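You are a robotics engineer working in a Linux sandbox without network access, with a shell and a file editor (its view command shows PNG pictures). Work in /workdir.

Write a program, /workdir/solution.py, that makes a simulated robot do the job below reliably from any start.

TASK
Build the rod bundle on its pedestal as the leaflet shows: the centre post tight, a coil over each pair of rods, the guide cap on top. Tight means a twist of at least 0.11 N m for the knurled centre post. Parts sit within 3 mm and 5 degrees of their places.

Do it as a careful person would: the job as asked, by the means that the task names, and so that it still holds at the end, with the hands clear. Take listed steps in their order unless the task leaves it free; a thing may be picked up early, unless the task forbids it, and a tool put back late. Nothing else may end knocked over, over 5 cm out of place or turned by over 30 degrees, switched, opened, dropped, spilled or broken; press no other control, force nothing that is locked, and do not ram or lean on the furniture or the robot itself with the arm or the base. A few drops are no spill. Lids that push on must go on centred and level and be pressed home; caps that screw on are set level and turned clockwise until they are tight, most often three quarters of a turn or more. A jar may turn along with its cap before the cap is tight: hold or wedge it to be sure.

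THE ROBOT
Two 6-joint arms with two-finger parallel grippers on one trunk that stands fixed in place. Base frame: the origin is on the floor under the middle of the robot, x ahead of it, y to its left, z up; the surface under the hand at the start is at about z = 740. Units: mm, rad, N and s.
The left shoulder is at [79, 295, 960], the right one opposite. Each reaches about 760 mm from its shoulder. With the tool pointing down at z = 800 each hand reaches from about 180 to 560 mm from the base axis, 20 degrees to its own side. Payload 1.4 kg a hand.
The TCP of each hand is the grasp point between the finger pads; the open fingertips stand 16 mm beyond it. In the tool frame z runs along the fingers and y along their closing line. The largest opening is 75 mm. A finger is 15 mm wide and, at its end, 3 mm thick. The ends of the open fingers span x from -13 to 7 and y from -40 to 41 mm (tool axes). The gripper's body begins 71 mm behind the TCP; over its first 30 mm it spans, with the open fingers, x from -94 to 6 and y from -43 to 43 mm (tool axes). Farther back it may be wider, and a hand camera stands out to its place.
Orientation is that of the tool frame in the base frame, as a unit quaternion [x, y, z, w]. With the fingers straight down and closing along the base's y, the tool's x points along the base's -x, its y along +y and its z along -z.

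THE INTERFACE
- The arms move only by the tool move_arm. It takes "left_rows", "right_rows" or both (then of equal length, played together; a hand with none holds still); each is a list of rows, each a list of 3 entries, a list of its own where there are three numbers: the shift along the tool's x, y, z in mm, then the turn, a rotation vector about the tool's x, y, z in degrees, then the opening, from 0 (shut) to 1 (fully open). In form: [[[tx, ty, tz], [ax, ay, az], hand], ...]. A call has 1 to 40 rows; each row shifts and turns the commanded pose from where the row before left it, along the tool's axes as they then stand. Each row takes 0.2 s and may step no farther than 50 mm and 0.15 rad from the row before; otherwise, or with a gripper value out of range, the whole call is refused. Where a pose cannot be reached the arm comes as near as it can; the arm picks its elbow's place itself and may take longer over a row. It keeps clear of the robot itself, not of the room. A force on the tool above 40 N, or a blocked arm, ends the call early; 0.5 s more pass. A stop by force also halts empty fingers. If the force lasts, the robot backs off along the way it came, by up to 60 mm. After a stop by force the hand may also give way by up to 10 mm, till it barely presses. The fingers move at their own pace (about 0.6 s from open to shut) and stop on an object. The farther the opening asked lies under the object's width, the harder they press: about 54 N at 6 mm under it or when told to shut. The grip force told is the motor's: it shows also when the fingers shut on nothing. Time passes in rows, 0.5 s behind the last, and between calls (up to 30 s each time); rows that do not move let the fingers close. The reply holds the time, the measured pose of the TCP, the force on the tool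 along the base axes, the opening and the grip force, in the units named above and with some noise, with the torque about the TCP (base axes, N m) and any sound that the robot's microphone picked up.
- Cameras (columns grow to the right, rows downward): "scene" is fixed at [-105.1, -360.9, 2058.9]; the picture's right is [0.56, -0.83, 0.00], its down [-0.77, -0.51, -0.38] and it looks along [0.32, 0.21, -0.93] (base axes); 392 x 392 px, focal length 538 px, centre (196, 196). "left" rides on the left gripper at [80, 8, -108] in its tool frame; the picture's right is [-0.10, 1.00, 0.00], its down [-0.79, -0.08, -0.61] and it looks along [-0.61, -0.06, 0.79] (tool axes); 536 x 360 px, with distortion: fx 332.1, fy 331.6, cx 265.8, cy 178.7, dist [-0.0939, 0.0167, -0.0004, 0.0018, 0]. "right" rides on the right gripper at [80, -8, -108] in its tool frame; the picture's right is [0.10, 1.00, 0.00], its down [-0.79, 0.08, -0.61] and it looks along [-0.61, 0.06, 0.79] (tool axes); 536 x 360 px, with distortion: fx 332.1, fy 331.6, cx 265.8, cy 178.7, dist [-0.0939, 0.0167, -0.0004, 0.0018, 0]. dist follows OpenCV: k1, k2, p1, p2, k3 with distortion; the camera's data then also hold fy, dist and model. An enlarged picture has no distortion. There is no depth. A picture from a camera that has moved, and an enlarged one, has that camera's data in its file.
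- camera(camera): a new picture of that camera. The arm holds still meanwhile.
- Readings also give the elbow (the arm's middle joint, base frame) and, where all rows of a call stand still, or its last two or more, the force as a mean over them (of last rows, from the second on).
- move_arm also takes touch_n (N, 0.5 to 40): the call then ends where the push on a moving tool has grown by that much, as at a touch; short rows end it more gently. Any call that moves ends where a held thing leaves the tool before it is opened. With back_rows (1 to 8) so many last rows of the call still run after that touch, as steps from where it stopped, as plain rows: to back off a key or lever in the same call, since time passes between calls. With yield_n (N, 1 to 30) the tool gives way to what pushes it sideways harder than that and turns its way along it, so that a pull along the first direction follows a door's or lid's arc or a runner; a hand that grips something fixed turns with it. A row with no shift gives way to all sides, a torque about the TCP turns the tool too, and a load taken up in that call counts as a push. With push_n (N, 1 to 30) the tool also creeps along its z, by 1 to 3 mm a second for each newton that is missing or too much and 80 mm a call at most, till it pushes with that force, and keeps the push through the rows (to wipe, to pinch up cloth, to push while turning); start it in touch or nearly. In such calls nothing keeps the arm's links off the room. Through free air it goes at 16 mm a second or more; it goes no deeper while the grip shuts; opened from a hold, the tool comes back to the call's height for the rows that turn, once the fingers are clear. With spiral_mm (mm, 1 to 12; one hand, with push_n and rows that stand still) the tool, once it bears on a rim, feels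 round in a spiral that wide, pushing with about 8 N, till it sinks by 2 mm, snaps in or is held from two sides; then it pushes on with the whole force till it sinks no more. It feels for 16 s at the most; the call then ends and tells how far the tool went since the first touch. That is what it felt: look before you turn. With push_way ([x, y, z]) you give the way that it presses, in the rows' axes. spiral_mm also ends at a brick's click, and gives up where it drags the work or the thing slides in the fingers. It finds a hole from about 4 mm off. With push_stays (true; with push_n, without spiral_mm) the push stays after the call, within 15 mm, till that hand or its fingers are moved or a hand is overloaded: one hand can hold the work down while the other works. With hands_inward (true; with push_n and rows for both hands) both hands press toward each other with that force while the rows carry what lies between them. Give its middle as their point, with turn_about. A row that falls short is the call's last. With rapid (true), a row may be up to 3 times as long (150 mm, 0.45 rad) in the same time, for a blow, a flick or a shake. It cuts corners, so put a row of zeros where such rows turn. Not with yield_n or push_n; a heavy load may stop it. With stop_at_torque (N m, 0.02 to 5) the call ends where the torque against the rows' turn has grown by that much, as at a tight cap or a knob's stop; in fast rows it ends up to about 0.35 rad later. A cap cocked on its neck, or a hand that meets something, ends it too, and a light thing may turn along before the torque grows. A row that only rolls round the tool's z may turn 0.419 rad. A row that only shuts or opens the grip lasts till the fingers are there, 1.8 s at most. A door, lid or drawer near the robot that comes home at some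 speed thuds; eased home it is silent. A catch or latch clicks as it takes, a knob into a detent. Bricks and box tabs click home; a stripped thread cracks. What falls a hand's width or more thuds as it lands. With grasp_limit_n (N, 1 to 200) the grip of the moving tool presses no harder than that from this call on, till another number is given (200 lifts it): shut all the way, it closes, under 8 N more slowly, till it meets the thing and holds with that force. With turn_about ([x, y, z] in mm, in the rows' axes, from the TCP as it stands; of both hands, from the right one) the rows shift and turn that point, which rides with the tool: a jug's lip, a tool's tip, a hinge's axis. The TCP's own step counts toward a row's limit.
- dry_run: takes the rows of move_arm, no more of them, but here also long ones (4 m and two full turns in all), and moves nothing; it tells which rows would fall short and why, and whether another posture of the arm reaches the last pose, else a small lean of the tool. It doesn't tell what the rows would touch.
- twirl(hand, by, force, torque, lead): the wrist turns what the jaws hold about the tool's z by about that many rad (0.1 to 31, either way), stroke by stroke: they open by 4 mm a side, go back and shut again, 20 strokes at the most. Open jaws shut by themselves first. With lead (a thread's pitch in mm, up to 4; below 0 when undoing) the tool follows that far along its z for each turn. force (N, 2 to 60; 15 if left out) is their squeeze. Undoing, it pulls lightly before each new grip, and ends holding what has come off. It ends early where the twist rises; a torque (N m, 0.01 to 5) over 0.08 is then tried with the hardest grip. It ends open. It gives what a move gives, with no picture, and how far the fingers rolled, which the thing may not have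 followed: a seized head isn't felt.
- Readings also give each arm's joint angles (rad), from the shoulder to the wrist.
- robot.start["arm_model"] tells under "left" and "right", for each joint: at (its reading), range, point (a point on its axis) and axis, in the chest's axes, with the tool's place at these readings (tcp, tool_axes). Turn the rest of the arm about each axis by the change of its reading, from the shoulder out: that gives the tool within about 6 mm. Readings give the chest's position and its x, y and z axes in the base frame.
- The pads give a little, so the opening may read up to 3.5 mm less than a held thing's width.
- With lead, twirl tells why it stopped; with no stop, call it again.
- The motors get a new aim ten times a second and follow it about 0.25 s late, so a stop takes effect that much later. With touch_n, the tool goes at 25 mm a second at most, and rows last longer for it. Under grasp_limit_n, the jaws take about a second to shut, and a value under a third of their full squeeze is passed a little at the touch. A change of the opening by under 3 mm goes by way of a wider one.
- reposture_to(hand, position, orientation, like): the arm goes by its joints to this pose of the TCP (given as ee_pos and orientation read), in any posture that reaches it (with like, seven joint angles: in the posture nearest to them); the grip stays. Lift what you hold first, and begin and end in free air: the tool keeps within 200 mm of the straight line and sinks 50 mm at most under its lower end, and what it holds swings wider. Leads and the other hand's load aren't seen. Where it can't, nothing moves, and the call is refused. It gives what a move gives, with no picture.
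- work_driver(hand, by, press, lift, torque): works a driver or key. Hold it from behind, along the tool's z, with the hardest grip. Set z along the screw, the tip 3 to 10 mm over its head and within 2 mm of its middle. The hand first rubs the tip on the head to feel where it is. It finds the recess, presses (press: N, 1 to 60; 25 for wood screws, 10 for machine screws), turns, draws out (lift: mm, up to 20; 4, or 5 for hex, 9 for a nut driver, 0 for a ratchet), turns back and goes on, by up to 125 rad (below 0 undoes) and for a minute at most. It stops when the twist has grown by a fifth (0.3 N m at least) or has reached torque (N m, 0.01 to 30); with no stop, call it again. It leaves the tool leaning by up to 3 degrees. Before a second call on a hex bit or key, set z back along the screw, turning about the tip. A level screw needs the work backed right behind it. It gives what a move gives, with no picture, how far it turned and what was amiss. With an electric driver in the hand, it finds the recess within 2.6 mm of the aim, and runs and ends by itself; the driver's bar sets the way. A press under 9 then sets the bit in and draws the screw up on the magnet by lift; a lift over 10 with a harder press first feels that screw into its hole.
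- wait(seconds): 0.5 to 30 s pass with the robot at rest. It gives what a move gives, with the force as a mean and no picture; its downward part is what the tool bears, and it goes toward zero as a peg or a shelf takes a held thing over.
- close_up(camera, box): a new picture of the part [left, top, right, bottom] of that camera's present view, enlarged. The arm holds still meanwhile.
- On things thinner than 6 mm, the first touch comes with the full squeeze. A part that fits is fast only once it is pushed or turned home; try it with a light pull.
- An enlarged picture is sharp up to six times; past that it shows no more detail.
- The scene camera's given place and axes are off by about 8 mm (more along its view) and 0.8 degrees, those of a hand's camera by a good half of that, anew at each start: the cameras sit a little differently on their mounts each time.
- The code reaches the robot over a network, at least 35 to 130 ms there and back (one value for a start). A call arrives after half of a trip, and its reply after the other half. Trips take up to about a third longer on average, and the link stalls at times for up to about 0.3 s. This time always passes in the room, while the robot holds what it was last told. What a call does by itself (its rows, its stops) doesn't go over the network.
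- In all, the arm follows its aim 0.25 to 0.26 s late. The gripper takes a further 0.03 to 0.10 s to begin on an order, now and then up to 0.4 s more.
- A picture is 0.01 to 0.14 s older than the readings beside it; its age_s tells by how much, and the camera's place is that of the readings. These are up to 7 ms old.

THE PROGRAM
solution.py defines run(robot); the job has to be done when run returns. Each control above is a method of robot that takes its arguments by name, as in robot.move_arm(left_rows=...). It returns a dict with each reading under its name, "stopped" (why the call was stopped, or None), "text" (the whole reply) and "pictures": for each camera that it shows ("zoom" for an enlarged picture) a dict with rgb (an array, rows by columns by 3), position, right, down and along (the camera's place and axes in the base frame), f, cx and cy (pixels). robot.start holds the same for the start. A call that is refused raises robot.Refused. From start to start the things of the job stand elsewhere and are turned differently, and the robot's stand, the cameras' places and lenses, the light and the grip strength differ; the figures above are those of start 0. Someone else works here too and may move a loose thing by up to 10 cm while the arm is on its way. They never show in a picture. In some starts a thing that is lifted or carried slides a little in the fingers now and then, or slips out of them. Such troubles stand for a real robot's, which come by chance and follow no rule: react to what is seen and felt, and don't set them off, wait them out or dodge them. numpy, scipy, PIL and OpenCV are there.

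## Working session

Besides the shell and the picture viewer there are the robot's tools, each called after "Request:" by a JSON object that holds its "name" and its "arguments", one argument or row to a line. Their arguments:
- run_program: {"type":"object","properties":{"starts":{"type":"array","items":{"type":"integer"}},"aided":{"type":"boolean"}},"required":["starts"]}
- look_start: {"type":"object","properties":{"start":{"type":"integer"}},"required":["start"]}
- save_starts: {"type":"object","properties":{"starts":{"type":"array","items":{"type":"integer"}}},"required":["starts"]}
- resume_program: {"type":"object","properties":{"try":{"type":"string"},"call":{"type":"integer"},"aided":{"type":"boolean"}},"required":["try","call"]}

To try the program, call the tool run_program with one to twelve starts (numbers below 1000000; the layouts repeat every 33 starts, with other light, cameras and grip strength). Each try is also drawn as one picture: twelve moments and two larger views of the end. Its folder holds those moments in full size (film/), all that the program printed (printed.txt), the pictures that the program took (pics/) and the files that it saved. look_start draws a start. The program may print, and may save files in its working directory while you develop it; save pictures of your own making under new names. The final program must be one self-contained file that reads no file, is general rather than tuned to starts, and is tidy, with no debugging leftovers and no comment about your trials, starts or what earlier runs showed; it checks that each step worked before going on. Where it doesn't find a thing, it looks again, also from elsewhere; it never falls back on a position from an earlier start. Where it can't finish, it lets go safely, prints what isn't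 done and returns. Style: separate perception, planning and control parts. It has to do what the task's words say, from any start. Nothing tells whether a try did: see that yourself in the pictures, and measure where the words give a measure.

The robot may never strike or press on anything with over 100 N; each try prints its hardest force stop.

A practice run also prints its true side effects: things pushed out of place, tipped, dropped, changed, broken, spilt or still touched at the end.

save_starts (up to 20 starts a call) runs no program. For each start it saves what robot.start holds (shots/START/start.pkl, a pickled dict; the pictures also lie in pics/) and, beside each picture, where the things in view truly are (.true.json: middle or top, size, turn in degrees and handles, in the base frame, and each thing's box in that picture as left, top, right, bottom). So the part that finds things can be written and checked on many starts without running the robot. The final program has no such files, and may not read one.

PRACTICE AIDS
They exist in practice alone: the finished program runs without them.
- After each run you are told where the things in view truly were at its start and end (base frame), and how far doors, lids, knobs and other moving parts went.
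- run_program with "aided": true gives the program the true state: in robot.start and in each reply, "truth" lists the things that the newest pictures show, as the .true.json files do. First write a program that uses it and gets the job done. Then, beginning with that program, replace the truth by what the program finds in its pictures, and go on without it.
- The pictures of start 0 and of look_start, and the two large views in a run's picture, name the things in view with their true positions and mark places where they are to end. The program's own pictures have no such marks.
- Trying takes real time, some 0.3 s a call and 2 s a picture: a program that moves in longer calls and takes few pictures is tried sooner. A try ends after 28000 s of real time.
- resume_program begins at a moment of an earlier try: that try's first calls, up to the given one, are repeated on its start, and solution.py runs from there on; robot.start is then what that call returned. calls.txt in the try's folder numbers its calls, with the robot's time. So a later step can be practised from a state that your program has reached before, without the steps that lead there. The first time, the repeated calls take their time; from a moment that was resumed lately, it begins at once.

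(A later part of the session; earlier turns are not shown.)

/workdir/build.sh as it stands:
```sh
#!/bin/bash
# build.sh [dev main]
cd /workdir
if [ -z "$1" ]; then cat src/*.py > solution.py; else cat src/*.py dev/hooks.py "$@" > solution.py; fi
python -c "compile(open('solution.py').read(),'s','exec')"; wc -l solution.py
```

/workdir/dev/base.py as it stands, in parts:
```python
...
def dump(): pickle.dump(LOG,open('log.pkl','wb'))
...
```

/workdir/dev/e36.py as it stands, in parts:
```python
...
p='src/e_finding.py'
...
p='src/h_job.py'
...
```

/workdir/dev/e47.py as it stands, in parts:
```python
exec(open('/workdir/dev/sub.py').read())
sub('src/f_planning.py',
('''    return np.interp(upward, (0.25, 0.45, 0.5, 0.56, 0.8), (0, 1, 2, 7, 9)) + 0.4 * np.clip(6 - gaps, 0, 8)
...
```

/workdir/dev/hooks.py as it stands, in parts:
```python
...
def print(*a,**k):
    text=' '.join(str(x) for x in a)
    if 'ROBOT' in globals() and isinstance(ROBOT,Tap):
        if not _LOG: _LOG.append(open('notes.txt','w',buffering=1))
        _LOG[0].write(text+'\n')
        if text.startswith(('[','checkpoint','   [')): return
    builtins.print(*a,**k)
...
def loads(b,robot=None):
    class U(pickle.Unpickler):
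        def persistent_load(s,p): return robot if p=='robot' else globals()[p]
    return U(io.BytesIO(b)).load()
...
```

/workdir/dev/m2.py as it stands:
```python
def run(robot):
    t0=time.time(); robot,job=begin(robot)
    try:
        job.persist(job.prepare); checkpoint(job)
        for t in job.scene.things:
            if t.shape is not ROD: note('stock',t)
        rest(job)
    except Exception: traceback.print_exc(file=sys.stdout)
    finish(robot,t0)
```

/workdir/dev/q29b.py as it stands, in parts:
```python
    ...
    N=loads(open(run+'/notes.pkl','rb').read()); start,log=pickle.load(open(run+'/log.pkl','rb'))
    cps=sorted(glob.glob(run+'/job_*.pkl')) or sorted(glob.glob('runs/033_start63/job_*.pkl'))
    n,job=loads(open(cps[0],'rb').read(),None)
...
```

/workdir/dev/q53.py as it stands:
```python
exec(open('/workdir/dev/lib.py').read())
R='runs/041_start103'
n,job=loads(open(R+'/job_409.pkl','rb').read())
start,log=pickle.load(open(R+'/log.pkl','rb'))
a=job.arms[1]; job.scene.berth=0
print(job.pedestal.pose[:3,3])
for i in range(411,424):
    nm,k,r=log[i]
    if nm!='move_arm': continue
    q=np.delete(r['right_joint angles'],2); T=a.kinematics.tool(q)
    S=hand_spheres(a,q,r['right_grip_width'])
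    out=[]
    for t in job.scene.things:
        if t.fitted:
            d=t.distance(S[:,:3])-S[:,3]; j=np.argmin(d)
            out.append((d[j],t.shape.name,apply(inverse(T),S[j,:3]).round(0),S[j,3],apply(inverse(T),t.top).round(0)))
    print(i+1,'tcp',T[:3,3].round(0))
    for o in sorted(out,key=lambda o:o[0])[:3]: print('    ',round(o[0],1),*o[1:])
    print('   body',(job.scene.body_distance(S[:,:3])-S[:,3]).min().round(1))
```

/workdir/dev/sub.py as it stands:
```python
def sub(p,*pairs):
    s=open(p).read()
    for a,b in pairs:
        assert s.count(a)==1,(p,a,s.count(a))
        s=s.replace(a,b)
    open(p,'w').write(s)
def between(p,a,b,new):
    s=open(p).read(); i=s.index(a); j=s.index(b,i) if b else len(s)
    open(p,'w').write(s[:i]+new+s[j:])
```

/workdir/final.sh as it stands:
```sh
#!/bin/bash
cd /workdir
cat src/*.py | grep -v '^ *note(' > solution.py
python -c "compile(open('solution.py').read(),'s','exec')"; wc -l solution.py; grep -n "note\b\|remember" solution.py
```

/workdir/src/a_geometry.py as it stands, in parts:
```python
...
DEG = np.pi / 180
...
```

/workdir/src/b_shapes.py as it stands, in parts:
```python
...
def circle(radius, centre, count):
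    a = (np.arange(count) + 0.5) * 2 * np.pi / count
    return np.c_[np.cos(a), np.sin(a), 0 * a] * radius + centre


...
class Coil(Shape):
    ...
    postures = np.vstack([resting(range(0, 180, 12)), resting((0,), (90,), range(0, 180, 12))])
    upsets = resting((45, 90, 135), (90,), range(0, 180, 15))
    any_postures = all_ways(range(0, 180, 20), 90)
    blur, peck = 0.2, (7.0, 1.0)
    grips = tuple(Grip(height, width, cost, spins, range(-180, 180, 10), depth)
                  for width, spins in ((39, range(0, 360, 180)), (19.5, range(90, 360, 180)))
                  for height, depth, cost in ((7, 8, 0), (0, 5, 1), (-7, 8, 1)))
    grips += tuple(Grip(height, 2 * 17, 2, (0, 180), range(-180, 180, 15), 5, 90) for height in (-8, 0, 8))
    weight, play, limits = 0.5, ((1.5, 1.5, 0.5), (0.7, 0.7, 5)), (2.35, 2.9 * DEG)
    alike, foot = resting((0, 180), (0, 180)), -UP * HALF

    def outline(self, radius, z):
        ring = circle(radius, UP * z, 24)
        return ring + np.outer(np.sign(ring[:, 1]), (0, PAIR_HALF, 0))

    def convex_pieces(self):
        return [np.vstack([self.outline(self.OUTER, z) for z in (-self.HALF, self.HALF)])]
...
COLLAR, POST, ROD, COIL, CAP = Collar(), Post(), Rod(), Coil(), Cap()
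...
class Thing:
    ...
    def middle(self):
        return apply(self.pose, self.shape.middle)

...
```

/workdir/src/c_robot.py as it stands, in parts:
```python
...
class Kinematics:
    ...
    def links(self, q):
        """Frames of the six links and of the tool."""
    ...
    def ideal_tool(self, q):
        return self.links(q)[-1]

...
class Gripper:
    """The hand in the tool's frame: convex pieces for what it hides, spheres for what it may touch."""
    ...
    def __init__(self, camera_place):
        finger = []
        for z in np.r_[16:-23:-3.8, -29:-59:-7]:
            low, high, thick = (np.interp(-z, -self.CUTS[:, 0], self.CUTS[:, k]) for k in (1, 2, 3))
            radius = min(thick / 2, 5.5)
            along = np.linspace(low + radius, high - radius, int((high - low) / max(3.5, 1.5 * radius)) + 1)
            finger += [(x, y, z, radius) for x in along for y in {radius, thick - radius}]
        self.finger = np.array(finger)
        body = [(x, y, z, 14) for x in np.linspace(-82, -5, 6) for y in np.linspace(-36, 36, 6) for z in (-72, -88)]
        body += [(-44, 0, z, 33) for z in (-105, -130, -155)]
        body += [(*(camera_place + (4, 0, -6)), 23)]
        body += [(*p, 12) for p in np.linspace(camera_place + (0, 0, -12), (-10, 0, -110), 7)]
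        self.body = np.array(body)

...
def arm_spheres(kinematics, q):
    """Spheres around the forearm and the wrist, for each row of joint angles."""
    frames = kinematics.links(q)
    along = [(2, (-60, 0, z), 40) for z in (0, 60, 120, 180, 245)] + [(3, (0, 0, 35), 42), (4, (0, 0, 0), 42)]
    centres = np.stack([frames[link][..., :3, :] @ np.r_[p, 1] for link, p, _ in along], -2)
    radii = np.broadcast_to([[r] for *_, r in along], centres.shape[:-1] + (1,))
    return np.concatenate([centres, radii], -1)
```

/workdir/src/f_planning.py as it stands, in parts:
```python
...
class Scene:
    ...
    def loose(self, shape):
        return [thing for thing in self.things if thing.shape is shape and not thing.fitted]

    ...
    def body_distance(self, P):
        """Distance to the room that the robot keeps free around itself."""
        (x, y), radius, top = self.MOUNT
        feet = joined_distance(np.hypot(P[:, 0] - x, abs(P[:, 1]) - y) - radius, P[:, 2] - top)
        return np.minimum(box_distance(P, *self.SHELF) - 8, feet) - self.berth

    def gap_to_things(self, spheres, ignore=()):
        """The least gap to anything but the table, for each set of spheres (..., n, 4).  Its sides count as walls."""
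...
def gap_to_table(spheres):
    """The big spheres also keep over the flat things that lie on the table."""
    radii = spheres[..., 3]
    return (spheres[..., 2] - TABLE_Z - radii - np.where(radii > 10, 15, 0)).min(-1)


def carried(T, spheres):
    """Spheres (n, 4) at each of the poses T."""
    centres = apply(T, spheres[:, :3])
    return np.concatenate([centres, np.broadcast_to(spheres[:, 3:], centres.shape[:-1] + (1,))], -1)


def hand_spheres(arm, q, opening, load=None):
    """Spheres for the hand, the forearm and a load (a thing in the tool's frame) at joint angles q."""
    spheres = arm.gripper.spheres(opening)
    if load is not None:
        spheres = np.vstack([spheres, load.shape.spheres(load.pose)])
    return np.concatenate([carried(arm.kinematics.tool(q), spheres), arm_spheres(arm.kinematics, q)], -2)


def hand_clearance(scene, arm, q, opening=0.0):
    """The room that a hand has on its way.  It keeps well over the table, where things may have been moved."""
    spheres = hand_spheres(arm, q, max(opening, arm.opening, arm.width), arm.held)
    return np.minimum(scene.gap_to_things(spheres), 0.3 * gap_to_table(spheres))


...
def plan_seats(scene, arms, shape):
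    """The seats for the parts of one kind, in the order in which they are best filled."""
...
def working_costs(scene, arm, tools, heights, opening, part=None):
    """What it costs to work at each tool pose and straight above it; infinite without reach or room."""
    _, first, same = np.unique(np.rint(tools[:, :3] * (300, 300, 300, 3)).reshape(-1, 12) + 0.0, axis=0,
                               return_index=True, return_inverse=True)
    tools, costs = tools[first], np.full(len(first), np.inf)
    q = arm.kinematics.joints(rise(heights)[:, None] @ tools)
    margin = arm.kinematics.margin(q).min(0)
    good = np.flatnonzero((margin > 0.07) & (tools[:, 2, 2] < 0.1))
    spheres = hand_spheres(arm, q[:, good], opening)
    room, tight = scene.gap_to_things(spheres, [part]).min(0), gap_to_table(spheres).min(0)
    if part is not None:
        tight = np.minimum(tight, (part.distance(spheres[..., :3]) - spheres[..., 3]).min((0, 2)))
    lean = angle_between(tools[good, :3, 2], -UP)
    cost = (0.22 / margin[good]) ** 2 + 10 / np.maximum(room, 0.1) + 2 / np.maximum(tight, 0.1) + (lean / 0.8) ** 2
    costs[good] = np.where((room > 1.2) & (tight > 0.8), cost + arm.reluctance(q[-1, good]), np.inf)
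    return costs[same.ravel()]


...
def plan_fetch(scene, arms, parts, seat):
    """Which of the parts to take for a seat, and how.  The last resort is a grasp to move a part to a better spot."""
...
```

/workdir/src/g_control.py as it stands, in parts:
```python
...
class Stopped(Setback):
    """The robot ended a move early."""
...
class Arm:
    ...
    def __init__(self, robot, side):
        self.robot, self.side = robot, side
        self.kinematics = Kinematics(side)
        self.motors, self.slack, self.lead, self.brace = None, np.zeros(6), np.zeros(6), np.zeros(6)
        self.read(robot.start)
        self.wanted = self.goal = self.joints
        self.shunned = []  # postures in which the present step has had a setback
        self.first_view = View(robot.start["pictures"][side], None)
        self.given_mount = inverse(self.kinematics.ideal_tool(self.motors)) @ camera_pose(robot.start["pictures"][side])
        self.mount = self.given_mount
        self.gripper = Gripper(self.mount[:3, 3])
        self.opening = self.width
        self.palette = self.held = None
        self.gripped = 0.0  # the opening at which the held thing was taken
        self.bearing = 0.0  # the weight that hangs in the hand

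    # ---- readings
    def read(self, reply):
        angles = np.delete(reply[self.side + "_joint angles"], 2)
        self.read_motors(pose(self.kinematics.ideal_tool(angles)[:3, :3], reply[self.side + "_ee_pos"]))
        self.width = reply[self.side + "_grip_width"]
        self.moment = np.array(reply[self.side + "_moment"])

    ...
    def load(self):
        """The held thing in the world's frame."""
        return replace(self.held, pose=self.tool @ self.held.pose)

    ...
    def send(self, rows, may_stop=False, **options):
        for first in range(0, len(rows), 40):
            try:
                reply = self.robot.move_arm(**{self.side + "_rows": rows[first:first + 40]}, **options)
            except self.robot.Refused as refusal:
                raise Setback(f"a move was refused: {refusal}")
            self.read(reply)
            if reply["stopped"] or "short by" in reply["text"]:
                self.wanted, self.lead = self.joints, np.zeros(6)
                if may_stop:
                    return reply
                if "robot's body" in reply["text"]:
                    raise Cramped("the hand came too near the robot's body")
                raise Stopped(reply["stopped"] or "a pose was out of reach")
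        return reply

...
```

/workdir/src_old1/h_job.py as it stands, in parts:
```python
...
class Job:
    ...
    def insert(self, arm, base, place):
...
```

```bash
cd /workdir && sed -n 1,105p src/a_geometry.py; cat dev/q50.py
```

```text
"""Builds the rod bundle on its pedestal: collar, centre post, eight rods, four coils, guide cap.

The file has six parts: geometry, models of the things and of the robot, perception, planning,
control, and the job itself.  Lengths are in mm, angles in rad, poses are 4 x 4 matrices.
"""
from copy import copy
from dataclasses import dataclass, replace

import cv2
import numpy as np
from scipy.optimize import least_squares
from scipy.spatial.transform import Rotation

# =====================================================================================
# Geometry
# =====================================================================================
DEG = np.pi / 180
UP = np.array([0.0, 0.0, 1.0])
TABLE_Z = 740.0


def pose(R, p=(0, 0, 0)):
    R, p = np.asarray(R, float), np.asarray(p, float)
    T = np.zeros(np.broadcast_shapes(R.shape[:-2], p.shape[:-1]) + (4, 4))
    T[..., :3, :3], T[..., :3, 3], T[..., 3, 3] = R, p, 1
    return T


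def shift(p):
    return pose(np.eye(3), p)


def rise(height):
    return shift(np.multiply.outer(height, UP))


def turn(axis, angle):
    i, j = {"x": (1, 2), "y": (2, 0), "z": (0, 1)}[axis]
    T = np.zeros(np.shape(angle) + (4, 4)) + np.eye(4)
    T[..., i, i] = T[..., j, j] = np.cos(angle)
    T[..., j, i], T[..., i, j] = np.sin(angle), -np.sin(angle)
    return T


def inverse(T):
    R = np.swapaxes(T[..., :3, :3], -1, -2)
    return pose(R, -(R @ T[..., :3, 3:])[..., 0])


def apply(T, P):
    """Points P (..., 3) carried by one pose, or points (n, 3) carried by each of many poses."""
    moved = np.asarray(P, float) @ np.swapaxes(T[..., :3, :3], -1, -2)
    return moved + (T[:3, 3] if T.ndim == 2 else T[..., None, :3, 3])


def twist(x):
    """The pose for a shift x[:3] and a rotation vector x[3:]."""
    return pose(Rotation.from_rotvec(x[..., 3:]).as_matrix(), x[..., :3])


def untwist(T):
    return np.concatenate([T[..., :3, 3], Rotation.from_matrix(T[..., :3, :3]).as_rotvec()], -1)


def unit(v):
    v = np.asarray(v, float)
    return v / (np.linalg.norm(v, axis=-1, keepdims=True) + 1e-12)


def distance(a, b):
    return np.linalg.norm(np.subtract(a, b), axis=-1)


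def angle_between(a, b):
    return np.arccos(np.clip((unit(a) * unit(b)).sum(-1), -1, 1))


def aligning(a, b):
    """The smallest rotation that takes direction a to direction b."""
    return twist(np.r_[0, 0, 0, unit(np.cross(a, b)) * angle_between(a, b)])


def turned_about(T, rotation, point):
    return shift(point) @ rotation @ shift(-np.asarray(point)) @ T


def spread(T, mm, degrees, frame=None):
    """Covariance of a twist of T, from deviations along and about the axes of another frame.

    Without a frame, these are the world's axes at T's origin."""
    between = inverse(T) @ (shift(T[:3, 3]) if frame is None else frame)
    R = between[:3, :3]
    A = np.block([[R, np.cross(between[:3, 3], R.T).T], [np.zeros((3, 3)), R]])
    A = A * np.r_[np.ones(3) * mm, np.ones(3) * degrees * DEG]
    return A @ A.T


def grid(*axes):
    """All combinations of the given values, one flat array for each."""
    return [a.ravel() for a in np.meshgrid(*axes, indexing="ij")]


def hand_down(yaw, pitch):
    """Fingers down, then leaning by pitch toward the direction yaw; the camera is on the other side."""
    return turn("z", yaw) @ turn("y", np.pi - pitch)
exec(open('/workdir/dev/lib.py').read())
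st=pickle.load(open('shots/0/start.pkl','rb'))
class F: start=st
a=Arm(F,'right'); q=np.array([0.742,0.494,2.124,0.443,0.855,-1.705])
for i,f in enumerate(a.kinematics.links(q)): print(i,f[:3,3].round(0))
T=a.kinematics.ideal_tool(q); print(T)
tips=np.array([380,-10,906.])+HOLES
print('tips in tool frame',apply(inverse(T),tips).round(0))
for k in (2,3,4,5): print(k,apply(inverse(a.kinematics.links(q)[k]),tips[[4,5]]).round(0))
S=hand_spheres(a,q,48.)
d=distance(S[:,None,:3],np.vstack([tips-UP*h for h in range(0,100,5)]))-S[:,None,3]-3.7
for i in np.argsort(d.min(1))[:5]: print(i,len(S),S[i].round(0),d[i].min().round(1))
sc=Scene()
def ideal_gap(T,op):
    G=carried(T,a.gripper.spheres(op)); d=sc.body_distance(G[:,:3])-G[:,3]; i=np.argmin(d); return d[i].round(1),G[i].round(0),a.gripper.spheres(op)[i].round(0)
print('now',ideal_gap(T,48.))
H=camera_pose(json.load(open('runs/047_start147/pics/518_zoom.json')))@inverse(a.given_mount)
for h in (0,5,25,35,45): print(h,ideal_gap(rise(-float(h))@H,48.), a.kinematics.ideal_joints(rise(-float(h))@H))
```

```bash
cd /workdir && cp -r src src_old14 && python - <<'EOF'
import sys; sys.path.insert(0,'dev')
from sub import *
sub('src/c_robot.py',
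('''    """Spheres around the forearm and the wrist, for each row of joint angles."""
    frames = kinematics.links(q)
    along = [(2, (-60, 0, z), 40) for z in (0, 60, 120, 180, 245)] + [(3, (0, 0, 35), 42), (4, (0, 0, 0), 42)]
''','''    """Spheres around the forearm, the wrist and the motor that stands out from it, for each row of joint angles."""
    frames = kinematics.links(q)
    along = [(2, (-60, 0, z), 40) for z in (0, 60, 120, 180, 245)] + [(3, (0, 0, 35), 42), (4, (0, 0, 0), 42)]
    along += [(3, (-50, 0, kinematics.WRIST), 36)]
    along += [(3, (-79, y, kinematics.WRIST + z), 17) for y, z, _ in circle(18, (0, 0, 0), 6)]
'''),
('''        body += [(-44, 0, z, 33) for z in (-105, -130, -155)]
''','''        body += [(-44, 0, z, 33) for z in (-105, -130, -155)] + [(-78, 0, -104, 18)]
'''))
sub('src/f_planning.py',
('''def hand_clearance(scene, arm, q, opening=0.0):
    """The room that a hand has on its way.  It keeps well over the table, where things may have been moved."""
    spheres = hand_spheres(arm, q, max(opening, arm.opening, arm.width), arm.held)
    return np.minimum(scene.gap_to_things(spheres), 0.3 * gap_to_table(spheres))
''','''def hand_room(scene, arm, q, spheres, ignore=()):
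    """The gap between a hand's spheres and things.  The robot judges the gap to its own body by its readings."""
    as_read = carried(arm.kinematics.ideal_tool(q), arm.gripper.spheres(opening))
    return 0


def hand_clearance(scene, arm, q, opening=0.0):
    """The room that a hand has on its way.  It keeps well over the table, where things may have been moved."""
    spheres = hand_spheres(arm, q, max(opening, arm.opening, arm.width), arm.held)
    return np.minimum(scene.gap_to_things(spheres), 0.3 * gap_to_table(spheres))
'''))
EOF
python - <<'EOF'
import sys; sys.path.insert(0,'/workdir/dev')
from sub import *
between('/workdir/src/f_planning.py','def hand_room(','def hand_clearance(','''def gap_as_read(scene, arm, q, opening):
    """The gap between a hand and the robot's body as the robot itself judges it, by its readings."""
    spheres = carried(arm.kinematics.ideal_tool(q), arm.gripper.spheres(opening))
    gaps, near = np.full(spheres.shape[:-1], scene.FAR), spheres[..., 0] < scene.SHELF[1][0] + 2 * scene.FAR
    gaps[near] = scene.body_distance(spheres[near][:, :3]) - spheres[near][:, 3]
    return gaps.min(-1)


''')
sub('/workdir/src/f_planning.py',
('''    room, tight = scene.gap_to_things(spheres, [part]).min(0), gap_to_table(spheres).min(0)
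''','''    room = np.minimum(scene.gap_to_things(spheres, [part]), gap_as_read(scene, arm, q[:, good], opening) + 1).min(0)
    tight = gap_to_table(spheres).min(0)
'''))
sub('/workdir/src/b_shapes.py',('(2.35, 2.9 * DEG)','(2.1, 2.9 * DEG)'))
EOF
cd /workdir; grep -n "def circle" -A6 src/*.py; python dev/q50.py | tail -14; python dev/q53.py | head -20
```

```text
src/b_shapes.py:18:def circle(radius, centre, count):
src/b_shapes.py-19-    a = (np.arange(count) + 0.5) * 2 * np.pi / count
src/b_shapes.py-20-    return np.c_[np.cos(a), np.sin(a), 0 * a] * radius + centre
src/b_shapes.py-21-
src/b_shapes.py-22-
src/b_shapes.py-23-def ring_edge(radius, centre, count, eye, change=ANY, outward=None):
src/b_shapes.py-24-    radial = circle(1, (0, 0, 0), count)
 [-76. -17.  34.]]
5 [[ 19. -87.  44.]
 [ 27. -73.  34.]]
507 512 [359. -26. 925.  17.] 0.5
505 512 [337. -46. 941.  36.] 6.3
508 512 [369. -38. 934.  17.] 7.2
506 512 [348. -15. 934.  17.] 7.9
475 512 [317. -29. 859.  14.] 17.8
now (np.float64(17.9), array([196., -19., 861.,   6.]), array([-88.,  35., -36.,   6.]))
0 (np.float64(7.7), array([184., -33., 871.,   6.]), array([-69.,  33., -29.,   6.])) [ 0.77  0.38  2.16  0.58  0.88 -1.65]
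5 (np.float64(6.1), array([184., -33., 866.,   6.]), array([-69.,  33., -29.,   6.])) [ 0.77  0.39  2.17  0.56  0.88 -1.65]
25 (np.float64(-4.7), array([174., -29., 864.,   6.]), array([-88.,  35., -36.,   6.])) [ 0.77  0.45  2.19  0.48  0.88 -1.65]
35 (np.float64(-4.9), array([174., -29., 854.,   6.]), array([-88.,  35., -36.,   6.])) [ 0.77  0.48  2.19  0.44  0.88 -1.65]
45 (np.float64(-4.9), array([174., -29., 844.,   6.]), array([-88.,  35., -36.,   6.])) [ 0.77  0.51  2.2   0.41  0.88 -1.65]
[373.92 -61.35 772.  ]
412 tcp [ 218. -136.  816.]
     23.2 rod [-82.  36. -88.] 14.0 [-118.   45. -112.]
     30.5 rod [-110.   40. -153.] 17.0 [-123.   63. -113.]
     31.3 rod [-110.   40. -153.] 17.0 [-134.   22. -114.]
   body 30.0
414 tcp [ 218. -136.  811.]
     19.2 rod [-110.   40. -153.] 17.0 [-115.   46. -118.]
     24.9 rod [-110.   40. -153.] 17.0 [-131.   24. -120.]
     25.4 rod [-110.   40. -153.] 17.0 [-120.   64. -119.]
   body 30.5
415 tcp [ 220. -134.  792.]
     1.1 rod [-109.   40. -153.] 17.0 [-111.   45. -135.]
     10.7 rod [-116.   27. -163.] 17.0 [-126.   23. -138.]
     10.7 rod [-109.   40. -153.] 17.0 [-115.   63. -136.]
   body 25.7
416 tcp [ 231. -125.  779.]
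     -2.7 rod [-109.   41. -154.] 17.0 [-104.   41. -139.]
     5.0 rod [-109.   41. -154.] 17.0 [-109.   59. -139.]
     6.9 rod [-116.   28. -164.] 17.0 [-120.   19. -142.]
```

```bash
cd /workdir && python - <<'EOF'
import sys; sys.path.insert(0,'/workdir/dev')
from sub import *
sub('/workdir/src/g_control.py',
('''        self.bearing = 0.0  # the weight that hangs in the hand
''','''        self.bearing = 0.0  # the weight that hangs in the hand
        self.leaning = False  # whether the forearm touched something in the last move
'''),
('''            if reply["stopped"] or "short by" in reply["text"]:
''','''            leant_before, self.leaning = self.leaning, "leant on" in reply["text"]
            if reply["stopped"] or "short by" in reply["text"] or (self.leaning and not leant_before):
'''),
('''                raise Stopped(reply["stopped"] or "a pose was out of reach")
''','''                raise Stopped(reply["stopped"] or ("the forearm met something" if self.leaning else "out of reach"))
'''))
EOF
cat > dev/q55.py <<'EOF'
import sys,glob,pickle,re,time
SRC,out=sys.argv[1:3]
exec(open('/workdir/dev/lib.py').read().replace('/workdir/src/','/workdir/'+SRC+'/'))
res={}; seen=set()
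for R in sorted(glob.glob('runs/04[0-3]_start*'),reverse=True):
    lay=int(R.split('start')[1])%33
    fs=sorted(glob.glob(R+'/job_*.pkl'),key=lambda f:int(re.findall(r'job_(\d+)',f)[0]))
    if lay in seen or len(fs)<16: continue
    seen.add(lay)
    for f in fs:
        n,job=loads(open(f,'rb').read()); sc=job.scene; sc.berth=0
        for a in job.arms: a.gripper=Gripper(a.given_mount[:3,3]); a.shunned=[]
        for shape in (COLLAR,POST,ROD,COIL,CAP):
            if shape not in job.seats: job.seats[shape]=plan_seats(sc,job.arms,shape)
            seats=[s for s in job.seats[shape] if s.part is None]
            if seats: break
        if not seats or shape is ROD or not sc.loose(shape): continue
        t=time.time(); g,p=plan_fetch(sc,job.arms,sc.loose(shape),seats[0])
        res[f]=(shape.name,g.cost,g.arm and g.arm.side,p.middle.round(0),time.time()-t)
    pickle.dump(res,open(out,'wb'))
print(len(seen),len(res))
EOF
export OMP_NUM_THREADS=1 OPENBLAS_NUM_THREADS=1; (time python dev/q55.py src_old14 /tmp/old.pkl) 2>&1 | tail -5 & (time python dev/q55.py src /tmp/new.pkl) 2>&1 | tail -5; wait
```

```text
24 167

real	2m27.528s
user	2m21.355s
sys	0m1.950s
24 167

real	3m1.498s
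user	2m57.864s
sys	0m2.263s
```

```bash
cd /workdir && python - <<'EOF'
import pickle,numpy as np
a=pickle.load(open('/tmp/old.pkl','rb'));b=pickle.load(open('/tmp/new.pkl','rb'))
d=[]
for k in a:
    d.append(b[k][1]-a[k][1])
    if not abs(d[-1])<0.3: print(k,a[k][0],round(a[k][1],1),a[k][2],a[k][3],'->',round(b[k][1],1),b[k][2],b[k][3])
print(np.mean([v[4] for v in a.values()]),np.mean([v[4] for v in b.values()]))
EOF
```

```text
runs/043_start114/job_382.pkl coil 15.5 right [228.  38. 760.] -> 15.8 right [228.  38. 760.]
runs/043_start112/job_424.pkl coil 19.0 left [303. -99. 755.] -> 20.8 left [303. -99. 755.]
runs/042_start127/job_346.pkl coil 7.3 right [238. 167. 761.] -> 9.5 left [258. -47. 762.]
runs/042_start106/job_308.pkl coil 9.0 right [235. 230. 761.] -> 10.6 right [235. 230. 761.]
runs/042_start101/job_327.pkl coil 7.8 right [259. 169. 761.] -> 8.4 left [448. 296. 760.]
runs/041_start103/job_409.pkl coil 13.9 right [ 219. -135.  760.] -> 14.9 left [ 219. -135.  760.]
runs/041_start103/job_461.pkl coil inf None [189. 126. 762.] -> inf None [189. 126. 762.]
runs/040_start102/job_384.pkl coil 13.7 left [227. -64. 759.] -> 14.2 left [423. 382. 752.]
0.8555782512276472 1.074468028759528
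```

```bash
cd /workdir && ./final.sh && cp solution.py final_v3.py && awk 'length>120' solution.py | wc -l && ./build.sh dev/m2.py
```

```text
2897 solution.py
```

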